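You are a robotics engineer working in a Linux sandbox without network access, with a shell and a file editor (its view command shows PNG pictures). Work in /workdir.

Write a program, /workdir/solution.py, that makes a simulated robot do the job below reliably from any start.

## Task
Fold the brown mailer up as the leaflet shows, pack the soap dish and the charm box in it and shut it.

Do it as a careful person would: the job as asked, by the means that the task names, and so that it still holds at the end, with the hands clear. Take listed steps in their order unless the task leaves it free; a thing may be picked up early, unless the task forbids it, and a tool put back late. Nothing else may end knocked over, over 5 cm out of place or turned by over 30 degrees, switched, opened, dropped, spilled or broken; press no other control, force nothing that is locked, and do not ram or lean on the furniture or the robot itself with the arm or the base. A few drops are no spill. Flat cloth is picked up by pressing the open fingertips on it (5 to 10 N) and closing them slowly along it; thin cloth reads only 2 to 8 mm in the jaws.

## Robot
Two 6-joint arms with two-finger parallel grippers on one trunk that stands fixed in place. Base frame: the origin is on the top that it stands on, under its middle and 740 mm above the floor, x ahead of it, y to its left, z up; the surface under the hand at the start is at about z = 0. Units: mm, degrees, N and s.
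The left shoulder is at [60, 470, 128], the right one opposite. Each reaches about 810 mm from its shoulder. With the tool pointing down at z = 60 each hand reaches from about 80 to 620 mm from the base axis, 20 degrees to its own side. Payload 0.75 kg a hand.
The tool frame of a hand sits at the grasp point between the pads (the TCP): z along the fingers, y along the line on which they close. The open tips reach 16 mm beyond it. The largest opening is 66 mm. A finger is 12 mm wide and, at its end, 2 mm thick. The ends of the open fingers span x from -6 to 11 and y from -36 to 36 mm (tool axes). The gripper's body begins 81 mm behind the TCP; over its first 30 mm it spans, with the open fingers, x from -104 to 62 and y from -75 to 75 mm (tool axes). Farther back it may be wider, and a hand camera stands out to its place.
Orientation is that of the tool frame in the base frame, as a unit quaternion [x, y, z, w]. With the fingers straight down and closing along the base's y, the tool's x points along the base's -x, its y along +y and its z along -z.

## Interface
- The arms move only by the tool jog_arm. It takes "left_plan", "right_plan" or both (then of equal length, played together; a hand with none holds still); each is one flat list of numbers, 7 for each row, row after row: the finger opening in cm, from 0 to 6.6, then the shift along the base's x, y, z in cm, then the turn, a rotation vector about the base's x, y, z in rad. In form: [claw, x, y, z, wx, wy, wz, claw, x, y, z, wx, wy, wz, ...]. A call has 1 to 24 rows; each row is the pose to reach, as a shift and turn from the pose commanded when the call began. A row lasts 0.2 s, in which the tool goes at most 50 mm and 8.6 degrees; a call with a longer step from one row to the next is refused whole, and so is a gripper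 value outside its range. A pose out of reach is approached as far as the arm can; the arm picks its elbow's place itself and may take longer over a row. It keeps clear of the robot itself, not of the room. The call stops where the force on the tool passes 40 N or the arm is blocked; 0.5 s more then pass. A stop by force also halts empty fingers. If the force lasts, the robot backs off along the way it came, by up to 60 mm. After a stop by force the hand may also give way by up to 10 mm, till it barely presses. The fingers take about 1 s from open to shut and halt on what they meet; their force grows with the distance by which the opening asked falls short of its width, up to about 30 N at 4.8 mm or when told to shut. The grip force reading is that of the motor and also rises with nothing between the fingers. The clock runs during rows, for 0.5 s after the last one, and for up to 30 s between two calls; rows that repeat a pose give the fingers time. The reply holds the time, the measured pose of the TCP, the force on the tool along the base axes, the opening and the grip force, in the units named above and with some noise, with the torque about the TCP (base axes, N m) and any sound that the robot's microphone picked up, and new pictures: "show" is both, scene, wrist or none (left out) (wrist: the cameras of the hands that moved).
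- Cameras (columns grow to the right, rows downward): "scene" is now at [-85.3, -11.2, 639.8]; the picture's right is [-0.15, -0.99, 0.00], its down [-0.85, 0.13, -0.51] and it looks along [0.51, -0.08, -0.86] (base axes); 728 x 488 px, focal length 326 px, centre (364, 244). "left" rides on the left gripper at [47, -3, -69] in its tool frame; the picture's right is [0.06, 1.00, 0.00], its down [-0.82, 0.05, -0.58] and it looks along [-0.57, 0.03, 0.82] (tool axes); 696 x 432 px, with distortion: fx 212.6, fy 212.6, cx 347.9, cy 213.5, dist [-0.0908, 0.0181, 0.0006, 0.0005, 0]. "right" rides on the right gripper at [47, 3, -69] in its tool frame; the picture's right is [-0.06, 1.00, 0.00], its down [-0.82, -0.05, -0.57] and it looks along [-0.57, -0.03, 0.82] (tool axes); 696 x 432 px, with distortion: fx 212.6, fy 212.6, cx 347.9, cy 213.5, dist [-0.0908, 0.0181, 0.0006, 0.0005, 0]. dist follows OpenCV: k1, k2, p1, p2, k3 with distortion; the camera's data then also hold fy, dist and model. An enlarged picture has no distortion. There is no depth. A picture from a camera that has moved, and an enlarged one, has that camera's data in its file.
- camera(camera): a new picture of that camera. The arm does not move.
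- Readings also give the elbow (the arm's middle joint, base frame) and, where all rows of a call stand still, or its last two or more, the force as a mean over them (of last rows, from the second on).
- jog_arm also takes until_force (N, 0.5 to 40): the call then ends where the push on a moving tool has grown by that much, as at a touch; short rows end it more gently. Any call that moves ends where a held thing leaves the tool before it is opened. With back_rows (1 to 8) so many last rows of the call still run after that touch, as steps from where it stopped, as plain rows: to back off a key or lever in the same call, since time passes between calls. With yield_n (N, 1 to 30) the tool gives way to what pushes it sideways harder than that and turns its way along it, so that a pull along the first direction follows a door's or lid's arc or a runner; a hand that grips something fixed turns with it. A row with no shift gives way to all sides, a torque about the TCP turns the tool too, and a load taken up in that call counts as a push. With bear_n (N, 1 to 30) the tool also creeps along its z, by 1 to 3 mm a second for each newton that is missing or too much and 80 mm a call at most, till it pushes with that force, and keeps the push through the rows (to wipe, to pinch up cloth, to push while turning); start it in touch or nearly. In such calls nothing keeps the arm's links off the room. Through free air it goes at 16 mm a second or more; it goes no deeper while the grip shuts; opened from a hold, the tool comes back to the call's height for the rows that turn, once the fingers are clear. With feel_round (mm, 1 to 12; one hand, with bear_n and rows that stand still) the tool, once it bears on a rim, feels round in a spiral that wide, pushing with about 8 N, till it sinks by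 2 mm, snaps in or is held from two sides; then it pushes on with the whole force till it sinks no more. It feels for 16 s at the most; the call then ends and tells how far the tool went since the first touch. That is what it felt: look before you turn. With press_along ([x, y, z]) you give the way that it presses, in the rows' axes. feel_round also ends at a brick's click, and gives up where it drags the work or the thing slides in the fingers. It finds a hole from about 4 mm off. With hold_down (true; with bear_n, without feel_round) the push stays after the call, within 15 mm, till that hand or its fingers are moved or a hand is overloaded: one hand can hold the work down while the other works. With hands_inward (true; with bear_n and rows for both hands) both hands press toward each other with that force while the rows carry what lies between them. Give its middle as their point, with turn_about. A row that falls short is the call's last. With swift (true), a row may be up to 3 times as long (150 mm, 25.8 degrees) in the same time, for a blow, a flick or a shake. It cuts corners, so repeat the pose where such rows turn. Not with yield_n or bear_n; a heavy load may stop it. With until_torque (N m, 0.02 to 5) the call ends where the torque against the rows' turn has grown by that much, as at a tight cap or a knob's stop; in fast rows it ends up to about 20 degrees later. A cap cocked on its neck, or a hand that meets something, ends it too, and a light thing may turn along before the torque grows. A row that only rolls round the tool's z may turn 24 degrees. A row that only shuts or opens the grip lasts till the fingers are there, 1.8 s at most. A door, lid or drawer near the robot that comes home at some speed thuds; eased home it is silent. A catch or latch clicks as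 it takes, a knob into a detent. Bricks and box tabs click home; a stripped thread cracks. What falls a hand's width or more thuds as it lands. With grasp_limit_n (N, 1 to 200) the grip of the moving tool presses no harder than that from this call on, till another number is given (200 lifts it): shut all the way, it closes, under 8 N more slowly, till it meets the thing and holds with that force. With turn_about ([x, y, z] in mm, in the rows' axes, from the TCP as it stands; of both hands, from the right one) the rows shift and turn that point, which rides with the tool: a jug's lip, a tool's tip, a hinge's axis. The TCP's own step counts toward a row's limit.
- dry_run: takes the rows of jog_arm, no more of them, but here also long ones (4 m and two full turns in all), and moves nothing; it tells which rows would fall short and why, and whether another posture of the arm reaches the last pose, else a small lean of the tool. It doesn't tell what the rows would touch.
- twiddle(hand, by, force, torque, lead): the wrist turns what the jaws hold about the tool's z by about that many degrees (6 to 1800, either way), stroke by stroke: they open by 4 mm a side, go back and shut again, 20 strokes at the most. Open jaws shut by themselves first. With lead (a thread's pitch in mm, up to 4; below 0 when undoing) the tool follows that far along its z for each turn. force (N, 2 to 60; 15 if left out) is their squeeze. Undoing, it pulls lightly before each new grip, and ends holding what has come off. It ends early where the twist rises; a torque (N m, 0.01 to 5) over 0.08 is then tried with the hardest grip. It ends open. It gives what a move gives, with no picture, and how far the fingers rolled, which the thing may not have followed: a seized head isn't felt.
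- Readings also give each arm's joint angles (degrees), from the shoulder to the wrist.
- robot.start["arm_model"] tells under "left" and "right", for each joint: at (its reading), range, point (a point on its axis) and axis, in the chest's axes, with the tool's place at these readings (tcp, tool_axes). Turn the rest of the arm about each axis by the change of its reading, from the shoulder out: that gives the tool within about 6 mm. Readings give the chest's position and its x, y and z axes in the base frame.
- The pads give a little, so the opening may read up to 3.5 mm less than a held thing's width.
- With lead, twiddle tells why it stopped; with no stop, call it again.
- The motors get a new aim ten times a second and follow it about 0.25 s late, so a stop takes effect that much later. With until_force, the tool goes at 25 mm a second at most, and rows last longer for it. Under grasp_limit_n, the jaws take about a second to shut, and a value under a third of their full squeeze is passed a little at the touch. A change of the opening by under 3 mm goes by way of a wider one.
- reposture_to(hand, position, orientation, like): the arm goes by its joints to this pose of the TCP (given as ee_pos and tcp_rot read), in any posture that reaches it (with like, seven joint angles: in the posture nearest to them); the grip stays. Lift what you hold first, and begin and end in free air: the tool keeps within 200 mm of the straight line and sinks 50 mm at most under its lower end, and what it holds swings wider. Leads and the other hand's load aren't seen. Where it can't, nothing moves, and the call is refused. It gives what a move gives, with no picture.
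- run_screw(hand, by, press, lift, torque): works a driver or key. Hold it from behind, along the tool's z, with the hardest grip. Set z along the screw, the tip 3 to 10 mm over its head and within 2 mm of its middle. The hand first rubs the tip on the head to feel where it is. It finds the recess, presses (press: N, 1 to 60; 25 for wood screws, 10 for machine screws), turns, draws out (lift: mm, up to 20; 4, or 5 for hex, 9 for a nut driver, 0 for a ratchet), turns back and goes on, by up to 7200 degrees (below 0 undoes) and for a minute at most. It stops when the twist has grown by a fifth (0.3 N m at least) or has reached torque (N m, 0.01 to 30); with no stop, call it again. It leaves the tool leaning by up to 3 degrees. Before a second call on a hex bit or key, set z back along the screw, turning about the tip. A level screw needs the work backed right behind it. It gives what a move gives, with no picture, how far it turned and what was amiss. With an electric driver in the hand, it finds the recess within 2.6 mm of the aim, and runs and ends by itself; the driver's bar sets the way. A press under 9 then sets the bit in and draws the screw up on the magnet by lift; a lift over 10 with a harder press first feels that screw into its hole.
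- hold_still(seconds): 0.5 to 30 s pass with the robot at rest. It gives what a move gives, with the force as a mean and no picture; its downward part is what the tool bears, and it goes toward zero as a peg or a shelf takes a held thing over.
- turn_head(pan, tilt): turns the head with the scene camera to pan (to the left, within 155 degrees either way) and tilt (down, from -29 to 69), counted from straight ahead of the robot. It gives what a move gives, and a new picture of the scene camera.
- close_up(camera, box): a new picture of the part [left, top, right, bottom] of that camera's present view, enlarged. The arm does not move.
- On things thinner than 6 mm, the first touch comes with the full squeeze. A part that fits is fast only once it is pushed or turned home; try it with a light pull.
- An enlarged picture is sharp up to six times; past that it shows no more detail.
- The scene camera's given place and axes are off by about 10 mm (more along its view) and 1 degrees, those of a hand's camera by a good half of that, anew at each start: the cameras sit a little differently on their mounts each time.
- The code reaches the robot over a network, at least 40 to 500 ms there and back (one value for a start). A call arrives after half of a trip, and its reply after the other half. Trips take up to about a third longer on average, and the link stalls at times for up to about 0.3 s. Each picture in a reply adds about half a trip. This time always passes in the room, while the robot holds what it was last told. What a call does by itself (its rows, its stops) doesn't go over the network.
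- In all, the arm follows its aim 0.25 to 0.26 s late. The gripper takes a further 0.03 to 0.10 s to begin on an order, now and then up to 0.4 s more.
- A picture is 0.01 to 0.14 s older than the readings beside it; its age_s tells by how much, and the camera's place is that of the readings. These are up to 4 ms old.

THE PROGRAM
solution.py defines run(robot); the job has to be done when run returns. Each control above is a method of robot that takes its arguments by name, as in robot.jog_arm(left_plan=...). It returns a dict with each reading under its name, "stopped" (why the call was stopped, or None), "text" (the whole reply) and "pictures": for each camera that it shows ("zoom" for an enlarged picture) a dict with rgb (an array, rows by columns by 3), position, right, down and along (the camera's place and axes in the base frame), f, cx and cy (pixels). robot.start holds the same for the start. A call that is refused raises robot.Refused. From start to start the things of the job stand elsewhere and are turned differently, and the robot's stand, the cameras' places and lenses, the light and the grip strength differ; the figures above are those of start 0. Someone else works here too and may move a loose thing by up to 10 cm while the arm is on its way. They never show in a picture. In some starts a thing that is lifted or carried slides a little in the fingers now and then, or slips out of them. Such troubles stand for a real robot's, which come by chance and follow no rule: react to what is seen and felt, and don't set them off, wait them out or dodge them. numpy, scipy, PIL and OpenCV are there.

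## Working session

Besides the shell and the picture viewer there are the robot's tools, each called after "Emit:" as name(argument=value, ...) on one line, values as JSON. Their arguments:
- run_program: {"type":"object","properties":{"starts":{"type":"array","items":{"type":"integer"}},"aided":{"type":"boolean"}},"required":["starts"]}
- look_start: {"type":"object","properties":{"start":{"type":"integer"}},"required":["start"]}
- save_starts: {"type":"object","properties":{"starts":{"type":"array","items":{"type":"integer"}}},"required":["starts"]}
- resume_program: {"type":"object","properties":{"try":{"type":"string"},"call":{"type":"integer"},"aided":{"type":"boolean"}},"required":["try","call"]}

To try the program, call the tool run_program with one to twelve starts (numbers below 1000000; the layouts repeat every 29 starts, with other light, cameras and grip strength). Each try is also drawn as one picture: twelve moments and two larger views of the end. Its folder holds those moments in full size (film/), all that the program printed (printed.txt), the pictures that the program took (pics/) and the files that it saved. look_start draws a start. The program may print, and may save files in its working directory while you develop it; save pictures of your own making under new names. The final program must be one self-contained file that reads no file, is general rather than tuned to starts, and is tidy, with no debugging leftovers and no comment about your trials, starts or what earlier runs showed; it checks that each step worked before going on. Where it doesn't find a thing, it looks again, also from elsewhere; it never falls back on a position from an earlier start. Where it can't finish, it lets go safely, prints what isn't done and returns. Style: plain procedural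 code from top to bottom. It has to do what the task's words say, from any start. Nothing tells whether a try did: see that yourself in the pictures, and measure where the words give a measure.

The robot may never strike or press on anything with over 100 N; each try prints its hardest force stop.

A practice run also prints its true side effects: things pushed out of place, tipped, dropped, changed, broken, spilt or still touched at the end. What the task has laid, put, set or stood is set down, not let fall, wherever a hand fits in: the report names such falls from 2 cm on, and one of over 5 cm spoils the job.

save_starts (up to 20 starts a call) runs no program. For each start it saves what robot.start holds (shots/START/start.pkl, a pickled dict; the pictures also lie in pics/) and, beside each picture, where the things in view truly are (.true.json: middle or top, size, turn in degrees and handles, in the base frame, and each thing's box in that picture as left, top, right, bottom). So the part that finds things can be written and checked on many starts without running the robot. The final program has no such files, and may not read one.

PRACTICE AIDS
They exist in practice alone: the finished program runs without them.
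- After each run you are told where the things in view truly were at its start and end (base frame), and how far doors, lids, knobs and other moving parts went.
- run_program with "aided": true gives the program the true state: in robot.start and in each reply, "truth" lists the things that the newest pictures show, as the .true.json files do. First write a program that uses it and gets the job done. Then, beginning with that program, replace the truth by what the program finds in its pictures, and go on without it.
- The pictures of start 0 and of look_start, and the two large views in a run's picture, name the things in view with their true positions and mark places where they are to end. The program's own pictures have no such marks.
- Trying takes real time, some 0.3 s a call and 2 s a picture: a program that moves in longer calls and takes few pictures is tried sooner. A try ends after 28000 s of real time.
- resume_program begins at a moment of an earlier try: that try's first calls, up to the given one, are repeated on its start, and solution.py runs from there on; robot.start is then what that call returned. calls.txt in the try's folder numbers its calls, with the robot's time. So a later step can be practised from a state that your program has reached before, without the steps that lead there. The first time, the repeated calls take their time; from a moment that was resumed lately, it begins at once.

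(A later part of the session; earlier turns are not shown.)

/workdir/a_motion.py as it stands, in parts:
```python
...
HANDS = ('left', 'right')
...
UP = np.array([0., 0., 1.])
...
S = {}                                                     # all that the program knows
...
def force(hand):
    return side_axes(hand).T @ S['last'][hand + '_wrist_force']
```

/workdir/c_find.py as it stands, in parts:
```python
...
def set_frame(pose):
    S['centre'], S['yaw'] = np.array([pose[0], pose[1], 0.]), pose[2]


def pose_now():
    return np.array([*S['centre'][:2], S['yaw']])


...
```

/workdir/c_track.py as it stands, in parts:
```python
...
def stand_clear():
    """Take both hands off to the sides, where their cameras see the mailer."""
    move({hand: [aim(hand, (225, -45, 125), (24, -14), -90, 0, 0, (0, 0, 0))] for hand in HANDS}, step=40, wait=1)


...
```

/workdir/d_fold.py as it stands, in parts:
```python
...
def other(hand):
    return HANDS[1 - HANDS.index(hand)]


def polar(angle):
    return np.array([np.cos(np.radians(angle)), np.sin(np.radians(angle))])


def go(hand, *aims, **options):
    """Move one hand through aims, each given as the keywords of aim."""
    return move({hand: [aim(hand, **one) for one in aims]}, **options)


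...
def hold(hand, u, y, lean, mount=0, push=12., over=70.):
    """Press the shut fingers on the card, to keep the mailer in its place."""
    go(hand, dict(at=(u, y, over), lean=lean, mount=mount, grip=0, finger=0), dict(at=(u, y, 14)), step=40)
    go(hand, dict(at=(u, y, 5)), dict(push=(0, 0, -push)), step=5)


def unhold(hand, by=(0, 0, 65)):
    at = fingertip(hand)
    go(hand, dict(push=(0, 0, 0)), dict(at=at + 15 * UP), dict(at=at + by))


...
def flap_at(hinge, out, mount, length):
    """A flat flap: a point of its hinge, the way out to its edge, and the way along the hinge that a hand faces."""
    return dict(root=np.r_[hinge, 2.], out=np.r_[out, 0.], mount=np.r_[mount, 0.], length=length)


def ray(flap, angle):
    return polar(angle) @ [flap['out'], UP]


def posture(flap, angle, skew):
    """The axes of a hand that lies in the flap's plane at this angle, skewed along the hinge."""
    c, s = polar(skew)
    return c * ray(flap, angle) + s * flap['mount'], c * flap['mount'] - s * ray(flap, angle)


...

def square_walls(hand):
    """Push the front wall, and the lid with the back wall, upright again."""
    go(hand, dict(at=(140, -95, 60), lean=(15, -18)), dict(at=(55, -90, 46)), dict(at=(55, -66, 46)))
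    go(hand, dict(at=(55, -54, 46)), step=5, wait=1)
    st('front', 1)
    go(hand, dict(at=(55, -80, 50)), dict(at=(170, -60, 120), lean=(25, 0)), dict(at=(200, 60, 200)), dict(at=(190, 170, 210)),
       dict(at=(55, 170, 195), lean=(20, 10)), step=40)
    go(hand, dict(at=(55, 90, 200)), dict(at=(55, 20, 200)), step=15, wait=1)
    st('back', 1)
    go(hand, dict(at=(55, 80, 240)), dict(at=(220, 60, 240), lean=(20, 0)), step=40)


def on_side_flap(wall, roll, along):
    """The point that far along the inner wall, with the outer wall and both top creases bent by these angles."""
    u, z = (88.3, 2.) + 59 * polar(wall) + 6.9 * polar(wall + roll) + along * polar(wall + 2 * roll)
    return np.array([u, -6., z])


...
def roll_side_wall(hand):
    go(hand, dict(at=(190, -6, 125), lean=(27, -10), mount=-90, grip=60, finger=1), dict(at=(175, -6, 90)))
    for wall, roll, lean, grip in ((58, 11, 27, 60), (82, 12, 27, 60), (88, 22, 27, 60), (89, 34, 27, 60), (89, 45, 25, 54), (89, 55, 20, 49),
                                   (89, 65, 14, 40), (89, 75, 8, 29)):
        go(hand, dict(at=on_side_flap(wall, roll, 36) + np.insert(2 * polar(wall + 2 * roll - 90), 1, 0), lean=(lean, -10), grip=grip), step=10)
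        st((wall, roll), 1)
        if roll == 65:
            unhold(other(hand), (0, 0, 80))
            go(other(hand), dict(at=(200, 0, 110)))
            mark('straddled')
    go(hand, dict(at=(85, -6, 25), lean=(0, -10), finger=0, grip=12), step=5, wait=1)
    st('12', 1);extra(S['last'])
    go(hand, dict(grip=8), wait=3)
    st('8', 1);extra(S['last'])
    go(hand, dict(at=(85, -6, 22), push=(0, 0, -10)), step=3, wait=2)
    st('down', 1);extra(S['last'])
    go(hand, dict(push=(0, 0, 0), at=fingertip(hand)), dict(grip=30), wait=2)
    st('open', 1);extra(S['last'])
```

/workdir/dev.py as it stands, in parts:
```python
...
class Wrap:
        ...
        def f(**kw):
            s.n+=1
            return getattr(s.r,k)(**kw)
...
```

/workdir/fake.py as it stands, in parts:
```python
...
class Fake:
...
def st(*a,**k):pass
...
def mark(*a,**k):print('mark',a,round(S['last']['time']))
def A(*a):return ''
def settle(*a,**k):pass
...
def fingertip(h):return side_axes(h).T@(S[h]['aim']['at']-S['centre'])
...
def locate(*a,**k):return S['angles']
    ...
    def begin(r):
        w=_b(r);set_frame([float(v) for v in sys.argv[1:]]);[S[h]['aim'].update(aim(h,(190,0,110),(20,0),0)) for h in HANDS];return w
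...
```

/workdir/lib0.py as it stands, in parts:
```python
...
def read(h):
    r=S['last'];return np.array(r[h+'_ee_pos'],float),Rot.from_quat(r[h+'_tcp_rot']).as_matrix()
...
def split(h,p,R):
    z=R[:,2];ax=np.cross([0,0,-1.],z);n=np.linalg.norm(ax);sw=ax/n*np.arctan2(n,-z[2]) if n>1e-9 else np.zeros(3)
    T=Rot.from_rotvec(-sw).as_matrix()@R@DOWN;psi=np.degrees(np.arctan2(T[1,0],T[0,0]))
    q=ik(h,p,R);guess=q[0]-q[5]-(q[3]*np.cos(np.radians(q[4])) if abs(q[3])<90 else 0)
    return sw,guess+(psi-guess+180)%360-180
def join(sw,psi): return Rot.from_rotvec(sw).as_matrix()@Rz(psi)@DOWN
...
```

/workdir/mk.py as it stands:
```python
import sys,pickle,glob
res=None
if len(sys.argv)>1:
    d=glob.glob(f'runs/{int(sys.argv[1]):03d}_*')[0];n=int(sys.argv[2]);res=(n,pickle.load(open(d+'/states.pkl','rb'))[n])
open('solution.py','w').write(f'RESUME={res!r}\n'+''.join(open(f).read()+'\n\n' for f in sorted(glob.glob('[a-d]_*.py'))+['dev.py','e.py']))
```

```bash
cd /workdir && head -20 runs/069_start16/printed.txt
```

```text
   WARN left ['jump'] [ -60.   -9.  160. -128.   29.   61.] at [165.  95.  35.]
  dwelt l[45.7 31.9 16.4] F[2 0 1]w0 r[115.9   2.9   2. ] F[ 2 -2 18]w0 Z=113 bw=78 fw=82 lbe=86 lfe=83 rbe=166 rlwg=12 [(248, -1, 2, 89.0, 0)]
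  ear l[124.9   2.   48.1] F[-1 -1  0]w0 r[115.8   2.9   2. ] F[ 2 -3 19]w0 lbe=86 lfe=83 rbe=99 rfe=-13 rlwg=12 [(248, -1, 2, 89.0, 0)]
  dwelt l[ 49.3 -29.7  17.1] F[1 1 1]w0 r[116.    2.9   1.9] F[ 1 -2 19]w0 bw=78 fw=67 lbe=86 lfe=83 rbe=99 rfe=129 [(248, -2, 2, 89.0, 0)]
  ear l[129.1  -5.   46.2] F[-2  0  0]w0 r[116.    2.9   1.9] F[ 4 -3 19]w0 lbe=86 lfe=83 rbe=99 rfe=75 rlwg=12 [(248, -2, 2, 89.0, 0)]
  front l[ 74.  -84.   49.7] F[12 -5 10]w0 r[116.8   3.8   1.9] F[ 4  0 23]w0 fw=80 lbe=86 lfe=83 rbe=99 rfe=122 [(250, -3, 2, 87.0, 0)]
  back l[ 52.9  23.4 200.9] F[3 1 0]w0 r[117.2   4.2   1.9] F[ 4  0 22]w0 Z=115 bw=92 fw=80 lbe=86 lfe=83 l=5 rbe=99 rlwg=12 [(252, -3, 2, 86.0, 0)]
   locate [250.7   0.7  86.3] [12.2 -3.7 -6. ] front=81 back=90 wing1=13 back ear1=89 front ear1=87 back ear-1=89 front ear-1=87 | true lbe=86 lfe=83 rbe=99 rfe=75 rlwg=12 [(252, -1, 2, 86.0, 0)]
MARK 203 ears 2 t 360.6
  edge l[208.4  -4.2   0.7] F[10  1  1]w41 r[ 33.1 -17.1   2.2] F[ 1 -2 17]w0 Z=115 bw=89 fw=80 lbe=85 lfe=83 rbe=99 rfe=75 [(251, -3, 2, 86.0, 0)]
  arc l[176.5   0.8  44. ] F[0 0 0]w39 r[ 33.8 -17.    2. ] F[ 1 -3 18]w0 bw=89 fw=80 lbe=85 lfe=83 rbe=99 rfe=75 rlwg=12 [(251, -4, 2, 86.0, 0)]
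  pried l[224.4  -5.2   9.9] F[-1 -1  0]w30 r[ 33.8 -16.9   2. ] F[ 0 -2 16]w0 Z=115 bw=89 fw=80 lbe=85 lfe=83 rbe=99 rfe=75 [(251, -4, 2, 86.0, 0)]
  grip l[172.8  -4.6  26. ] F[0 0 1]w0 r[ 33.8 -16.9   2. ] F[ 0 -1 18]w0 Z=115 bw=89 fw=80 lbe=85 lfe=83 rbe=99 rfe=75 [(250, -4, 2, 86.0, 0)]
   locate [249.4  -1.1  86.3] [-1.3 -1.8  0. ] front=81 back=89 wing1=13 back ear1=89 front ear1=87 back ear-1=89 front ear-1=87 | true lbe=85 lfe=83 rbe=99 rfe=75 rlwg=12 [(251, -3, 2, 86.0, 0)]
  edge l[209.7  -5.1   1. ] F[9 1 1]w41 r[ 31.6 -16.3   2. ] F[ 0 -3 16]w0 Z=115 bw=89 fw=80 lbe=85 lfe=83 rbe=99 rfe=75 [(250, -4, 2, 86.0, 0)]
  arc l[180.7  -2.9  46.8] F[2 1 0]w40 r[ 31.9 -16.2   2. ] F[-1 -3 17]w0 bw=89 fw=80 lbe=85 lfe=83 rbe=99 rfe=75 rlwg=12 [(249, -5, 2, 86.0, 0)]
  pried l[225.4  -4.7   9.3] F[ 0 -1  1]w30 r[ 31.9 -16.2   2. ] F[-2 -3 16]w0 Z=115 bw=89 fw=80 lbe=85 lfe=83 rbe=99 rfe=75 [(249, -5, 2, 86.0, 0)]
  grip l[174.9  -5.2  27.2] F[-1  1  2]w0 r[ 32.  -16.1   2. ] F[-2 -2 16]w0 Z=115 bw=89 fw=80 lbe=85 lfe=83 rbe=99 rfe=75 [(249, -5, 2, 86.0, 0)]
   locate [248.   -2.8  86.4] [-1.4 -1.7  0. ] front=81 back=89 wing1=13 back ear1=89 front ear1=87 back ear-1=90 front ear-1=88 | true lbe=85 lfe=83 rbe=99 rfe=75 rlwg=12 [(250, -4, 2, 86.0, 0)]
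  edge l[209.3  -3.8   0.3] F[10  1  1]w42 r[ 32.4 -14.9   1.9] F[ 1 -1 19]w0 Z=115 bw=89 fw=80 lbe=85 lfe=83 rbe=99 rfe=75 [(249, -6, 2, 86.0, 0)]
```

View /workdir/runs/069_start16/film.png

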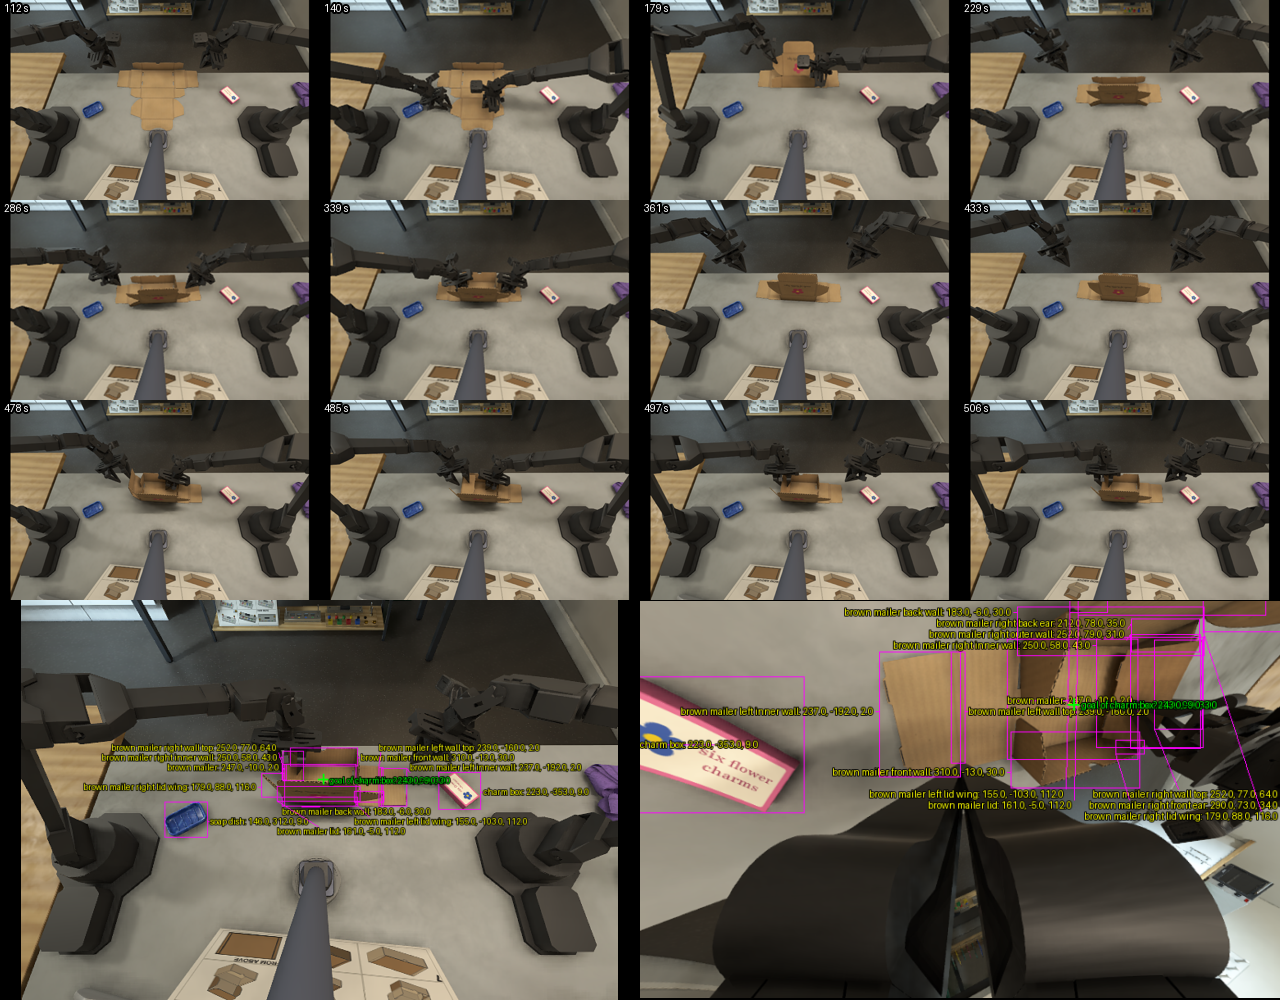

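```bash
cd /workdir && python3 - <<'E'
s=open('d_fold.py').read()
a=s.index('def square_walls');b=s.index('def on_side_flap')
s=s[:a]+'''def square_walls(hand):
    """Push the front wall, and the lid with the back wall, upright again."""
    go(hand, dict(at=(170, -90, 130), lean=(25, -12), mount=-90, grip=0, finger=0), dict(at=(68, -112, 90)), dict(at=(68, -105, 46)),
       dict(at=(68, -70, 46)))
    go(hand, dict(at=(68, -54, 46)), step=5, wait=1)
    st('front', 1)
    go(hand, dict(at=(68, -90, 60)), dict(at=(170, -80, 150), lean=(25, 0)), dict(at=(200, 60, 200)), dict(at=(190, 170, 210)),
       dict(at=(55, 170, 195), lean=(20, 10)), step=40)
    go(hand, dict(at=(55, 90, 200)), dict(at=(55, 20, 200)), step=15, wait=1)
    st('back', 1)
    go(hand, dict(at=(55, 80, 240)), dict(at=(220, 60, 240), lean=(20, 0)), step=40)


'''+s[b:]
s=s.replace("return np.array([u, -6., z])","return np.array([u, -14., z])")
s=s.replace("dict(at=(190, -6, 125), lean=(27, -10), mount=-90, grip=60, finger=1), dict(at=(175, -6, 90))","dict(at=(190, -14, 125), lean=(27, -14), mount=-90, grip=60, finger=1), dict(at=(175, -14, 90))")
s=s.replace("lean=(lean, -10), grip=grip), step=10)","lean=(lean, -14), grip=grip), step=10)")
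s=s.replace("dict(at=(85, -6, 25), lean=(0, -10)","dict(at=(85, -14, 25), lean=(0, -14)").replace("dict(at=(85, -6, 22)","dict(at=(85, -14, 22)")
open('d_fold.py','w').write(s)
E
cat > e.py <<'E'
def run(robot):
    robot=begin(robot)
    square_walls('left');mark('squared')
    roll_side_wall('left');mark('rolled')
E
python3 mk.py 69 259 && python3 fake.py
```

```text
mark ('squared',) 488
mark ('straddled',) 505
   | 
   | 
   | 
   | 
mark ('rolled',) 514
time 513.6
```

Emit:
resume_program(try="069_start16", call=259, aided=true)

```text
start 16: the program ran to its end; ended at 519 s after 34 calls; force stops 0; side effects: mailer right side is still touched; mailer right inner is still touched; picture: runs/070_start16/film.png
truly, at the start (base frame, mm): brown mailer middle [215.0, -18.0, 2.0], turned 88.0 degrees; soap dish middle [146.0, 312.0, 9.0], turned -58.0 degrees; brown mailer inside top [211.0, -18.0, 3.0], turned 88.0 degrees; charm box middle [223.0, -353.0, 9.0], turned 34.0 degrees; brown mailer right front ear middle [303.0, 89.0, 2.0], turned to -0.0 degrees (shut 90.0, open 0.0); brown mailer right outer wall middle [219.0, 100.0, 2.0], turned to -0.0 degrees (shut 90.0, open 0.0); brown mailer right wall top middle [219.0, 132.0, 2.0], turned to 0.0 degrees (shut 90.0, open 0.0); brown mailer right inner wall middle [220.0, 165.0, 2.0], turned to 0.0 degrees (shut 90.0, open 0.0); brown mailer front wall middle [301.0, -21.0, 2.0], turned to 0.0 degrees (shut 90.0, open 0.0); brown mailer left front ear middle [296.0, -131.0, 2.0], turned to -0.0 degrees (shut 90.0, open 0.0); brown mailer right back ear middle [134.0, 94.0, 2.0], turned to 0.0 degrees (shut 90.0, open 0.0); brown mailer left wall top middle [211.0, -169.0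, 2.0], turned to 0.0 degrees (shut 90.0, open 0.0); brown mailer left outer wall middle [212.0, -136.0, 2.0], turned to -0.0 degrees (shut 90.0, open 0.0); brown mailer left inner wall middle [210.0, -201.0, 2.0], turned to 0.0 degrees (shut 90.0, open 0.0); brown mailer back wall middle [129.0, -16.0, 2.0], turned to -0.0 degrees (shut 90.0, open 0.0); brown mailer left back ear middle [127.0, -126.0, 2.0], turned to 0.0 degrees (shut 90.0, open 0.0)
truly, at the end (base frame, mm): brown mailer middle [247.0, -9.0, 2.0], turned 87.0 degrees; soap dish middle [146.0, 312.0, 9.0], turned -58.0 degrees; brown mailer inside top [243.0, -9.0, 3.0], turned 87.0 degrees; charm box middle [223.0, -353.0, 9.0], turned 34.0 degrees; brown mailer right inner wall middle [251.0, 57.0, 45.0], turned to 107.2 degrees (shut 90.0, open 0.0); brown mailer right wall top middle [253.0, 78.0, 64.0], turned to 32.3 degrees (shut 90.0, open 0.0); brown mailer right front ear middle [286.0, 74.0, 32.0], turned to 89.4 degrees (shut 90.0, open 0.0); brown mailer right outer wall middle [253.0, 79.0, 31.0], turned to 89.1 degrees (shut 90.0, open 0.0); brown mailer right back ear middle [212.0, 78.0, 36.0], turned to 89.2 degrees (shut 90.0, open 0.0); brown mailer front wall middle [306.0, -13.0, 31.0], turned to 85.1 degrees (shut 90.0, open 0.0); brown mailer right lid wing middle [181.0, 82.0, 117.0], turned to 61.3 degrees (shut 90.0, open 0.0); brown mailer back wall middle [183.0, -5.0, 30.0], turned to 73.3 degrees (shut 90.0, open 0.0); brown mailer left inner wall middle [237.0, -192.0, 2.0], turned to -0.0 degrees (shut 90.0, open 0.0); brown mailer left wall top middle [238.0, -160.0, 2.0], turned to 0.3 degrees (shut 90.0, open 0.0); brown mailer left lid wing middle [152.0,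 -102.0, 111.0], turned to 0.2 degrees (shut 90.0, open 0.0); brown mailer lid middle [158.0, -4.0, 111.0], turned to 0.0 degrees (shut 90.0, open 0.0)
truly, parts that move: brown mailer right front ear turns from 90 (shut) to 0 (open) degrees: -0 at the start, -20.6 to 129.1 on the way, 89.4 at the end; brown mailer right outer wall turns from 90 (shut) to 0 (open) degrees: -0 at the start, -0 to 90.6 on the way, 89.1 at the end; brown mailer right wall top turns from 90 (shut) to 0 (open) degrees: 0 at the start, -1.5 to 51 on the way, 32.3 at the end; brown mailer right inner wall turns from 90 (shut) to 0 (open) degrees: 0 at the start, -0.5 to 112 on the way, 107.2 at the end; brown mailer front wall turns from 90 (shut) to 0 (open) degrees: 0 at the start, 0 to 92.4 on the way, 85.1 at the end; brown mailer left front ear turns from 90 (shut) to 0 (open) degrees: -0 at the start, -0 to 83.1 on the way, 82.7 at the end; brown mailer right back ear turns from 90 (shut) to 0 (open) degrees: 0 at the start, -37.3 to 166.6 on the way, 89.2 at the end; brown mailer left wall top turns from 90 (shut) to 0 (open) degrees: 0 at the start, 0 to 0.5 on the way, 0.3 at the end
  front l[ 70.9 -61.4  41.8] F[-2 -6  0]w0 r[ 32.  -13.5   1.9] F[ 0  1 18]w0 Z=110 bw=71 fw=92 lbe=85 lfe=83 rbe=98 rfe=88 riw=16 row=40 [(247, -5, 2, 87.0, 0)]
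  back l[ 53.   26.7 196.5] F[2 2 0]w0 r[ 32.  -13.4   1.9] F[-1  0 17]w0 Z=114 bw=92 fw=88 lbe=85 lfe=83 l=12 rbe=98 rfe=83 rlwg=39 tf=2 [(247, -5, 2, 87.0, 0)]
MARK 266 squared t 489.4
  (58, 11) l[128.7 -14.   93.2] F[2 1 0]w60 r[ 32.  -13.4   1.9] F[-1 -1 16]w0 bw=90 fw=86 lbe=85 lfe=83 rbe=98 rfe=85 riw=20 rlwg=39 row=60 rwt=3 [(247, -5, 2, 87.0, 0)]
  (82, 12) l[ 91.1 -15.5  99.9] F[4 1 0]w60 r[ 32.1 -13.4   1.9] F[-1 -1 18]w0 bw=80 fw=85 lbe=85 lfe=83 rbe=98 rfe=89 riw=15 rlwg=85 row=84 [(247, -5, 2, 87.0, 0)]
  (88, 22) l[ 68.6 -17.   93.2] F[6 2 1]w60 r[ 32.1 -13.4   1.9] F[ 1  0 17]w0 bw=70 fw=85 lbe=85 lfe=83 rbe=98 rfe=90 riw=30 rlwg=67 row=90 rwt=10 [(247, -5, 2, 87.0, 0)]
  (89, 34) l[ 55.2 -17.1  81.1] F[4 1 1]w60 r[ 32.1 -13.4   1.9] F[-1  0 17]w0 bw=70 fw=85 lbe=85 lfe=83 rbe=98 rfe=92 riw=39 rlwg=61 row=91 rwt=26 [(247, -5, 2, 87.0, 0)]
  (89, 45) l[ 48.6 -17.1  67.7] F[3 1 2]w54 r[ 32.1 -13.4   1.9] F[-1  0 17]w0 bw=70 fw=85 lbe=85 lfe=83 rbe=98 rfe=90 riw=41 rlwg=61 row=90 rwt=47 [(247, -5, 2, 87.0, 0)]
  (89, 55) l[ 47.  -16.8  58.9] F[2 0 6]w49 r[ 32.1 -13.4   1.9] F[-1  0 17]w0 bw=71 fw=85 lbe=85 lfe=83 rbe=101 rfe=90 riw=51 rlwg=61 row=90 rwt=51 [(247, -5, 2, 87.0, 0)]
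  (89, 65) l[ 51.8 -15.1  45. ] F[2 1 3]w39 r[ 32.2 -13.3   1.9] F[-2 -1 18]w0 bw=70 fw=85 lbe=85 lfe=83 rbe=90 rfe=89 riw=90 rlwg=61 row=89 rwt=37 [(247, -5, 2, 87.0, 0)]
MARK 283 straddled t 509.1
  (89, 75) l[ 56.3 -13.8  40.3] F[4 3 9]w32 Z=109 bw=71 fw=85 rbe=89 rfe=89 riw=104 rlwg=61 row=89 rwt=32 [(248, -6, 2, 87.0, 0)]
  12 l[ 73.6 -13.7  36.9] F[-1  0 12]w28 Z=109 bw=71 fw=85 rbe=89 rfe=90 riw=112 rlwg=61 row=90 rwt=30 [(248, -6, 2, 87.0, 0)]
   | 
  8 l[ 73.6 -13.6  36.8] F[-1  0 11]w28 Z=110 bw=72 fw=85 rbe=89 rfe=89 riw=111 rlwg=61 row=90 rwt=31 [(248, -6, 2, 87.0, 0)]
   | 
  down l[ 73.7 -13.6  36.7] F[-1 -1 30]w28 Z=110 bw=72 fw=85 rbe=89 rfe=89 riw=112 rlwg=61 row=89 rwt=31 [(248, -6, 2, 87.0, 0)]
   | 
  open l[ 69.5 -13.6  37.4] F[1 1 4]w32 Z=111 bw=73 fw=85 rbe=89 rfe=89 riw=107 rlwg=61 row=89 rwt=32 [(247, -9, 2, 87.0, 0)]
   | 
MARK 293 rolled t 519.0
```

```bash
cd /workdir && cat > e.py <<'E'
def run(robot):
    robot=begin(robot)
    hand,helper,end='left','right',1
    leans=((52, -3), (52, -3), (46, -12), (33, -25), (20, -28), (10, -30))
    go(helper, dict(at=(112, 0, 70), lean=(25,0), mount=-90, grip=0, finger=0), dict(at=(112, 0, 14)), step=40);st('over',1)
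    go(helper, dict(at=(112, 0, 5)), step=5,wait=2);st('touch',1)
    go(helper, dict(push=(0, 0, -10)), step=5,wait=2);st('10',1)
    go(helper, dict(push=(0, 0, -20)), step=5,wait=2);st('20',1)
    def behind(angle, z, gap):
        u, y = 42 * polar(angle) + gap * polar(angle - 90)
        return 85 + u, end * (58.5 - y), z
    go(hand, dict(at=(200, end * 60, 80), lean=(leans[0][0], -20), mount=-90, grip=0, finger=0), step=40);st('a',1)
    go(hand, dict(at=(165, end * 95, 35), lean=leans[0]), step=40);st('b',1)
    go(hand, dict(at=behind(-22, 11, 16)), step=40);st('c',1)
    settle(hand)
    go(hand, dict(at=behind(-10, 11, 4)), step=10);st('d',1)
    for angle, z, lean in zip((10, 30, 60, 90, 120, 149), (11, 14, 19, 20, 20, 17), leans):
        go(hand, dict(at=behind(angle, z, 4), lean=lean), step=10);st(angle,1)
        if angle==90:
            p=pose_now();S['angles']['back ear',1]=90.;locate({'back':8,'front':8,('back ear',1):10});set_frame(p)
E
python3 mk.py 68 161 && python3 fake.py
```

```text
   WARN left ['jump'] [ -60.   -9.  160. -128.   29.   61.] at [165.  95.  35.]
time 309.3000000000002
```

Emit:
resume_program(try="068_start16", call=161, aided=true)

```text
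start 16: the program ran to its end; ended at 320 s after 33 calls; force stops 0; side effects: mailer right back ear is still touched; mailer left side is still touched; picture: runs/071_start16/film.png
truly, at the start (base frame, mm): brown mailer middle [215.0, -18.0, 2.0], turned 88.0 degrees; soap dish middle [146.0, 312.0, 9.0], turned -58.0 degrees; brown mailer inside top [211.0, -18.0, 3.0], turned 88.0 degrees; charm box middle [223.0, -353.0, 9.0], turned 34.0 degrees; brown mailer right front ear middle [303.0, 89.0, 2.0], turned to -0.0 degrees (shut 90.0, open 0.0); brown mailer right outer wall middle [219.0, 100.0, 2.0], turned to -0.0 degrees (shut 90.0, open 0.0); brown mailer right wall top middle [219.0, 132.0, 2.0], turned to 0.0 degrees (shut 90.0, open 0.0); brown mailer right inner wall middle [220.0, 165.0, 2.0], turned to 0.0 degrees (shut 90.0, open 0.0); brown mailer front wall middle [301.0, -21.0, 2.0], turned to 0.0 degrees (shut 90.0, open 0.0); brown mailer left front ear middle [296.0, -131.0, 2.0], turned to -0.0 degrees (shut 90.0, open 0.0); brown mailer right back ear middle [134.0, 94.0, 2.0], turned to 0.0 degrees (shut 90.0, open 0.0); brown mailer left wall top middle [211.0, -169.0, 2.0], turned to 0.0 degrees (shut 90.0, open 0.0); brown mailer left outer wall middle [212.0, -136.0, 2.0], turned to -0.0 degrees (shut 90.0, open 0.0); brown mailer left inner wall middle [210.0, -201.0, 2.0], turned to 0.0 degrees (shut 90.0, open 0.0); brown mailer back wall middle [129.0, -16.0, 2.0], turned to -0.0 degrees (shut 90.0, open 0.0); brown mailer left back ear middle [127.0, -126.0, 2.0], turned to 0.0 degrees (shut 90.0, open 0.0)
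truly, at the end (base frame, mm): brown mailer middle [247.0, -2.0, 2.0], turned 89.0 degrees; soap dish middle [146.0, 312.0, 9.0], turned -58.0 degrees; brown mailer inside top [243.0, -2.0, 3.0], turned 89.0 degrees; charm box middle [223.0, -353.0, 9.0], turned 34.0 degrees; brown mailer left outer wall middle [246.0, -120.0, 2.0], turned to -0.0 degrees (shut 90.0, open 0.0); brown mailer right back ear middle [196.0, 61.0, 31.0], turned to 154.7 degrees (shut 90.0, open 0.0); brown mailer left wall top middle [245.0, -153.0, 2.0], turned to 0.4 degrees (shut 90.0, open 0.0); brown mailer left back ear middle [208.0, -88.0, 34.0], turned to 85.6 degrees (shut 90.0, open 0.0); brown mailer left front ear middle [282.0, -90.0, 33.0], turned to 83.0 degrees (shut 90.0, open 0.0); brown mailer back wall middle [185.0, -1.0, 31.0], turned to 78.1 degrees (shut 90.0, open 0.0); brown mailer left inner wall middle [245.0, -185.0, 2.0], turned to -0.0 degrees (shut 90.0, open 0.0); brown mailer right outer wall middle [249.0, 116.0, 2.0], turned to 0.0 degrees (shut 90.0, open 0.0); brown mailer right wall top middle [249.0, 149.0, 2.0], turned to 0.4 degrees (shut 90.0, open 0.0); brown mailer front wall middle [308.0, -3.0, 30.0], turned to 82.0 degrees (shut 90.0, open 0.0); brown mailer right lid wing middle [173.0, 97.0, 115.0], turned to 12.4 degrees (shut 90.0, open 0.0); brown mailer right front ear middle [315.0, 106.0, 29.0], turned to -12.6 degrees (shut 90.0, open 0.0)
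truly, parts that move: brown mailer right front ear turns from 90 (shut) to 0 (open) degrees: -0 at the start, -12.7 to -0 on the way, -12.6 at the end; brown mailer right outer wall turns from 90 (shut) to 0 (open) degrees: -0 at the start, -0 to -0 on the way, 0 at the end; brown mailer right wall top turns from 90 (shut) to 0 (open) degrees: 0 at the start, 0 to 0.4 on the way, 0.4 at the end; brown mailer right inner wall turns from 90 (shut) to 0 (open) degrees: 0 at the start, 0 to 0 on the way, -0 at the end; brown mailer front wall turns from 90 (shut) to 0 (open) degrees: 0 at the start, 0 to 82 on the way, 82 at the end; brown mailer left front ear turns from 90 (shut) to 0 (open) degrees: -0 at the start, -0 to 83.1 on the way, 83 at the end; brown mailer right back ear turns from 90 (shut) to 0 (open) degrees: 0 at the start, -32.5 to 154.9 on the way, 154.7 at the end; brown mailer left wall top turns from 90 (shut) to 0 (open) degrees: 0 at the start, 0 to 0.4 on the way, 0.4 at the end
  over r[108.9   0.7  17.1] F[-1  0  0]w0 Z=113 bw=78 fw=82 lbe=86 lfe=83 rfe=-13 [(240, 3, 2, 92.0, 0)]
  touch r[108.8   0.4   7.3] F[1 0 2]w0 Z=113 bw=78 fw=82 lbe=86 lfe=83 rfe=-13 [(240, 3, 2, 92.0, 0)]
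  10 r[111.7   5.1   2.6] F[-1 -1  7]w0 Z=113 bw=78 fw=82 lbe=86 lfe=83 rfe=-13 [(240, 3, 2, 92.0, 0)]
  20 r[112.1   5.4   2.4] F[-4 -3 15]w0 Z=113 bw=78 fw=82 lbe=86 lfe=83 rfe=-13 [(240, 2, 2, 92.0, 0)]
  a l[200.6  58.8  81.3] F[1 0 2]w0 r[112.5   5.5   2.2] F[-4 -2 14]w0 bw=78 fw=82 lbe=86 lfe=83 rbe=-16 rlwg=12 [(240, 2, 2, 92.0, 0)]
   WARN left ['jump'] [ -60.   -9.  160. -128.   29.   61.] at [165.  95.  35.]
  b l[166.2  96.7  35.9] F[0 0 0]w0 r[112.6   5.5   2.2] F[-4 -3 14]w0 bw=78 lbe=86 lfe=83 rbe=-16 rlwg=12 [(240, 2, 2, 92.0, 0)]
  c l[122.7  93.2   8.8] F[11  4  8]w0 r[113.9   5.4   1.9] F[ 0 -2 19]w0 bw=76 lbe=86 lfe=83 rbe=-23 rlwg=12 [(242, 0, 2, 91.0, 0)]
  d l[125.6  62.4  13.6] F[10  3  6]w0 r[116.4   4.4   1.8] F[ 2  0 21]w0 bw=82 lbe=86 lfe=83 rbe=-3 rlwg=12 [(247, -2, 2, 89.0, 0)]
  10 l[123.   48.   14.3] F[1 2 0]w0 r[116.4   4.4   1.8] F[ 2 -1 20]w0 lbe=86 lfe=83 rbe=13 rfe=-13 rlwg=12 [(247, -2, 2, 89.0, 0)]
  30 l[120.3  34.9  15.9] F[3 2 1]w0 r[116.4   4.4   1.8] F[ 1 -1 20]w0 lbe=86 lfe=83 rbe=23 rfe=-13 rlwg=12 [(247, -2, 2, 89.0, 1)]
  60 l[107.1  17.5  21. ] F[2 2 0]w0 r[116.4   4.4   1.8] F[ 2 -1 20]w0 lbe=86 lfe=83 rbe=53 rfe=-13 rlwg=12 [(247, -2, 2, 89.0, 0)]
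  90 l[88.6 10.7 21.1] F[2 2 1]w0 r[116.4   4.4   1.8] F[ 1 -1 20]w0 bw=90 lbe=86 lfe=83 rbe=83 rfe=-13 rlwg=12 [(247, -2, 2, 89.0, 0)]
   locate [249.7  -1.3  90.6] [11.2 -5.7 -1.8] front=88 back=88 wing1=13 back ear1=83 front ear1=-15 back ear-1=90 front ear-1=85 | true bw=90 lbe=86 lfe=83 rbe=83 rfe=-13 rlwg=12 [(247, -2, 2, 89.0, 0)]
  120 l[66.9 13.7 20.5] F[2 0 0]w0 r[116.4   4.4   1.8] F[ 1  0 19]w0 bw=82 fw=82 lbe=86 lfe=83 rbe=121 rfe=-13 rlwg=12 [(247, -2, 2, 89.0, 0)]
  149 l[50.3 26.8 17.5] F[2 1 0]w0 r[116.4   4.4   1.8] F[ 0 -1 19]w0 bw=78 fw=82 lbe=86 lfe=83 rbe=155 rfe=-13 rlwg=12 [(247, -2, 2, 89.0, 0)]
```

```bash
cd /workdir && cat > e.py <<'E'
def truth_frame():
    r=S['robot'].camera(camera='scene')
    for t in r['truth']:
        if t['name']=='brown mailer': set_frame([t['centre'][0]-1.5,t['centre'][1]+1.3,t['yaw']])
    return r
def trial(hand,flap,down,skew,press,post,step,top=16):
    root, out, radius = flap['root'] - .5 * UP, flap['out'], flap['length'] + .5
    before = root + (radius + 7) * out
    go(hand, dict(at=before + 20 * UP, axes=posture(flap, post, skew), grip=40, finger=-np.cross(flap['mount'], out)[2],push=(0,0,0)),
       dict(at=before + 10 * UP), step=40)
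    settle(hand)
    go(hand, dict(at=before, push=-max(down,5) * UP), dict(at=root + radius * out, push=-(down+1) * UP),
       dict(push=-press * out - down * UP), step=4)
    a=fingertip(hand);f=force(hand)
    radius = np.clip((fingertip(hand) - root) @ out, radius - 3, radius + 3)
    go(hand, *[dict(at=root + radius * ray(flap, a), push=.5 * ray(flap, a + 90) - press * ray(flap, a)) for a in (0,top)], step=step)
    r=S['robot'].camera(camera='scene')
    print(hand,(down,skew,press,post,step),a,f.round(),'->',fingertip(hand),force(hand).round(),' '.join(w for w in A(r).split() if w[:3] in('riw','liw','rwt','lwt','row','low')))
    go(hand,dict(at=root+(radius+14)*out+15*UP,push=(0,0,0)))
    truth_frame()
def run(robot):
    robot=begin(robot)
    for hand in HANDS:
        truth_frame()
        flap = flap_at((151, -8), (1, 0), (0, -1), 60.5)
        hold(other(hand),30, -20, (22, 0), -90,push=20,over=90)
        go(hand,dict(at=(225,-8,70),axes=posture(flap,82,0)))
        for rep in range(2):
            for v in (3,10,7.5,82,3),(8,0,7.5,82,3),(8,0,4,82,3),(8,0,7.5,94,3),(8,0,7.5,70,3):
                trial(hand,flap,*v)
        unhold(other(hand),(0,0,90));stand_clear()
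E
python3 mk.py 68 126 && cat > /tmp/f.py <<'E'
E
sed -i 's/^def picture_of.*/def picture_of(*a,**k):pass\ndef truth_frame():pass\nFake.camera=lambda s,**k:{}/' fake.py && python3 fake.py | grep -v "^left\|^right"
```

```text
time 407.8000000000017
```

Emit:
resume_program(try="068_start16", call=126, aided=true)

```text
start 16: the program ran to its end; ended at 455 s after 160 calls; force stops 0; side effects: none; picture: runs/072_start16/film.png
truly, at the start (base frame, mm): brown mailer middle [215.0, -18.0, 2.0], turned 88.0 degrees; soap dish middle [146.0, 312.0, 9.0], turned -58.0 degrees; brown mailer inside top [211.0, -18.0, 3.0], turned 88.0 degrees; charm box middle [223.0, -353.0, 9.0], turned 34.0 degrees; brown mailer right front ear middle [303.0, 89.0, 2.0], turned to -0.0 degrees (shut 90.0, open 0.0); brown mailer right outer wall middle [219.0, 100.0, 2.0], turned to -0.0 degrees (shut 90.0, open 0.0); brown mailer right wall top middle [219.0, 132.0, 2.0], turned to 0.0 degrees (shut 90.0, open 0.0); brown mailer right inner wall middle [220.0, 165.0, 2.0], turned to 0.0 degrees (shut 90.0, open 0.0); brown mailer front wall middle [301.0, -21.0, 2.0], turned to 0.0 degrees (shut 90.0, open 0.0); brown mailer left front ear middle [296.0, -131.0, 2.0], turned to -0.0 degrees (shut 90.0, open 0.0); brown mailer right back ear middle [134.0, 94.0, 2.0], turned to 0.0 degrees (shut 90.0, open 0.0); brown mailer left wall top middle [211.0, -169.0, 2.0], turned to 0.0 degrees (shut 90.0, open 0.0); brown mailer left outer wall middle [212.0, -136.0, 2.0], turned to -0.0 degrees (shut 90.0, open 0.0); brown mailer left inner wall middle [210.0, -201.0, 2.0], turned to 0.0 degrees (shut 90.0, open 0.0); brown mailer back wall middle [129.0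, -16.0, 2.0], turned to -0.0 degrees (shut 90.0, open 0.0); brown mailer left back ear middle [127.0, -126.0, 2.0], turned to 0.0 degrees (shut 90.0, open 0.0)
truly, at the end (base frame, mm): brown mailer middle [237.0, 0.0, 2.0], turned 91.0 degrees; soap dish middle [146.0, 312.0, 9.0], turned -58.0 degrees; brown mailer inside top [233.0, 0.0, 3.0], turned 91.0 degrees; charm box middle [223.0, -353.0, 9.0], turned 34.0 degrees; brown mailer right inner wall middle [235.0, 183.0, 2.0], turned to -0.0 degrees (shut 90.0, open 0.0); brown mailer left inner wall middle [239.0, -183.0, 2.0], turned to -0.0 degrees (shut 90.0, open 0.0); brown mailer left front ear middle [301.0, -109.0, 29.0], turned to -12.5 degrees (shut 90.0, open 0.0); brown mailer right front ear middle [299.0, 110.0, 29.0], turned to -12.5 degrees (shut 90.0, open 0.0); brown mailer left wall top middle [239.0, -151.0, 2.0], turned to -0.1 degrees (shut 90.0, open 0.0); brown mailer right wall top middle [235.0, 151.0, 2.0], turned to -0.2 degrees (shut 90.0, open 0.0); brown mailer left lid wing middle [167.0, -100.0, 115.0], turned to 0.2 degrees (shut 90.0, open 0.0); brown mailer right lid wing middle [169.0, 97.0, 116.0], turned to 12.5 degrees (shut 90.0, open 0.0); brown mailer left outer wall middle [238.0, -118.0, 2.0], turned to 0.1 degrees (shut 90.0, open 0.0); brown mailer right outer wall middle [236.0, 118.0, 2.0], turned to 0.2 degrees (shut 90.0, open 0.0); brown mailer left back ear middle [171.0, -110.0, 29.0], turned to -16.4 degrees (shut 90.0, open 0.0); brown mailer right back ear middle [169.0, 108.0, 29.0], turned to -16.4 degrees (shut 90.0, open 0.0)
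truly, parts that move: brown mailer right front ear turns from 90 (shut) to 0 (open) degrees: -0 at the start, -12.8 to -0 on the way, -12.5 at the end; brown mailer right outer wall turns from 90 (shut) to 0 (open) degrees: -0 at the start, -0 to 5.3 on the way, 0.2 at the end; brown mailer right wall top turns from 90 (shut) to 0 (open) degrees: 0 at the start, -0.5 to 7.9 on the way, -0.2 at the end; brown mailer right inner wall turns from 90 (shut) to 0 (open) degrees: 0 at the start, 0 to 8.2 on the way, -0 at the end; brown mailer front wall turns from 90 (shut) to 0 (open) degrees: 0 at the start, 0 to 88.2 on the way, 87.3 at the end; brown mailer left front ear turns from 90 (shut) to 0 (open) degrees: -0 at the start, -12.8 to -0 on the way, -12.5 at the end; brown mailer right back ear turns from 90 (shut) to 0 (open) degrees: 0 at the start, -27.9 to 0.5 on the way, -16.4 at the end; brown mailer left wall top turns from 90 (shut) to 0 (open) degrees: 0 at the start, -0.7 to 8.6 on the way, -0.1 at the end
left (3, 10, 7.5, 82, 3) [211.7  -6.1   0.9] [12.  2.  2.] -> [196.8  -4.2  20.2] [ 1. -0. -1.] 
left (8, 0, 7.5, 82, 3) [211.4  -5.4  -0.9] [14.  3.  8.] -> [209.3  -5.8  14.3] [12.  2.  0.] riw=8 rwt=8
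left (8, 0, 4, 82, 3) [220.7  -5.2  -1.2] [16.  5. 16.] -> [209.7  -6.6  17. ] [ 3.  1. -2.] riw=4 row=5 rwt=4
left (8, 0, 7.5, 94, 3) [205.2  -8.5   3.6] [13.  2. 16.] -> [189.9  -3.9  18.4] [-0.  0. -1.] 
left (8, 0, 7.5, 70, 3) [210.8  -2.7  -0.8] [10.  3.  9.] -> [209.2  -3.1  13.8] [11.  1. -0.] riw=7 rwt=7
left (3, 10, 7.5, 82, 3) [211.7  -7.    0. ] [11.  2.  2.] -> [210.2  -7.3  14.2] [10.  0.  0.] riw=7 rwt=7
left (8, 0, 7.5, 82, 3) [211.3  -4.2  -1.1] [11.  2.  7.] -> [209.5  -4.3  14.6] [12.  2.  0.] riw=8 rwt=8
left (8, 0, 4, 82, 3) [211.3  -5.   -0.8] [5. 1. 2.] -> [210.1  -5.1  15.7] [ 6.  1. -2.] riw=5 row=3 rwt=5
left (8, 0, 7.5, 94, 3) [202.2  -8.7   3.6] [12.  1. 13.] -> [189.5  -3.4  17. ] [-1. -1. -2.] 
left (8, 0, 7.5, 70, 3) [210.9  -4.7  -0.8] [10.  3.  7.] -> [208.7  -4.9  15.3] [10.  2. -0.] riw=8 rwt=8
right (3, 10, 7.5, 82, 3) [210.5  -8.6   0.2] [11.  1.  3.] -> [207.9  -8.4  15.5] [10.  1. -1.] liw=8 lwt=8
right (8, 0, 7.5, 82, 3) [211.4  -6.6  -0.6] [15.  3. 10.] -> [208.5  -6.8  15.7] [11.  2.  1.] liw=9 lwt=9
right (8, 0, 4, 82, 3) [221.8  -7.3  -1. ] [16.  3. 16.] -> [210.3  -5.9  18.1] [ 4.  1. -1.] liw=4 low=6 lwt=4
right (8, 0, 7.5, 94, 3) [202.9  -9.2   3.8] [ 9.  0. 14.] -> [190.4  -2.7  17.5] [-0.  0. -2.] 
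right (8, 0, 7.5, 70, 3) [211.5  -5.5  -0.3] [11.  2.  5.] -> [208.4  -6.2  17.9] [11.  1. -0.] liw=9 lwt=8
right (3, 10, 7.5, 82, 3) [212.1  -8.9   0.3] [15.  4.  6.] -> [210.2  -9.4  15.5] [12.  1. -0.] liw=8 lwt=7
right (8, 0, 7.5, 82, 3) [211.8  -5.4  -0.6] [12.  2.  8.] -> [209.6  -5.4  14.7] [11.  1. -0.] liw=8 lwt=8
right (8, 0, 4, 82, 3) [221.2  -5.3  -0.6] [18.  6. 20.] -> [210.   -6.4  17.7] [ 4.  1. -1.] liw=4 low=5 lwt=4
right (8, 0, 7.5, 94, 3) [205.5  -9.9   3.9] [16.  3. 20.] -> [191.   -3.8  17.3] [-0. -1. -2.] 
right (8, 0, 7.5, 70, 3) [211.4  -6.   -0.5] [12.  2.  7.] -> [209.4  -6.4  15. ] [12.  2. -0.] liw=8 lwt=7
```

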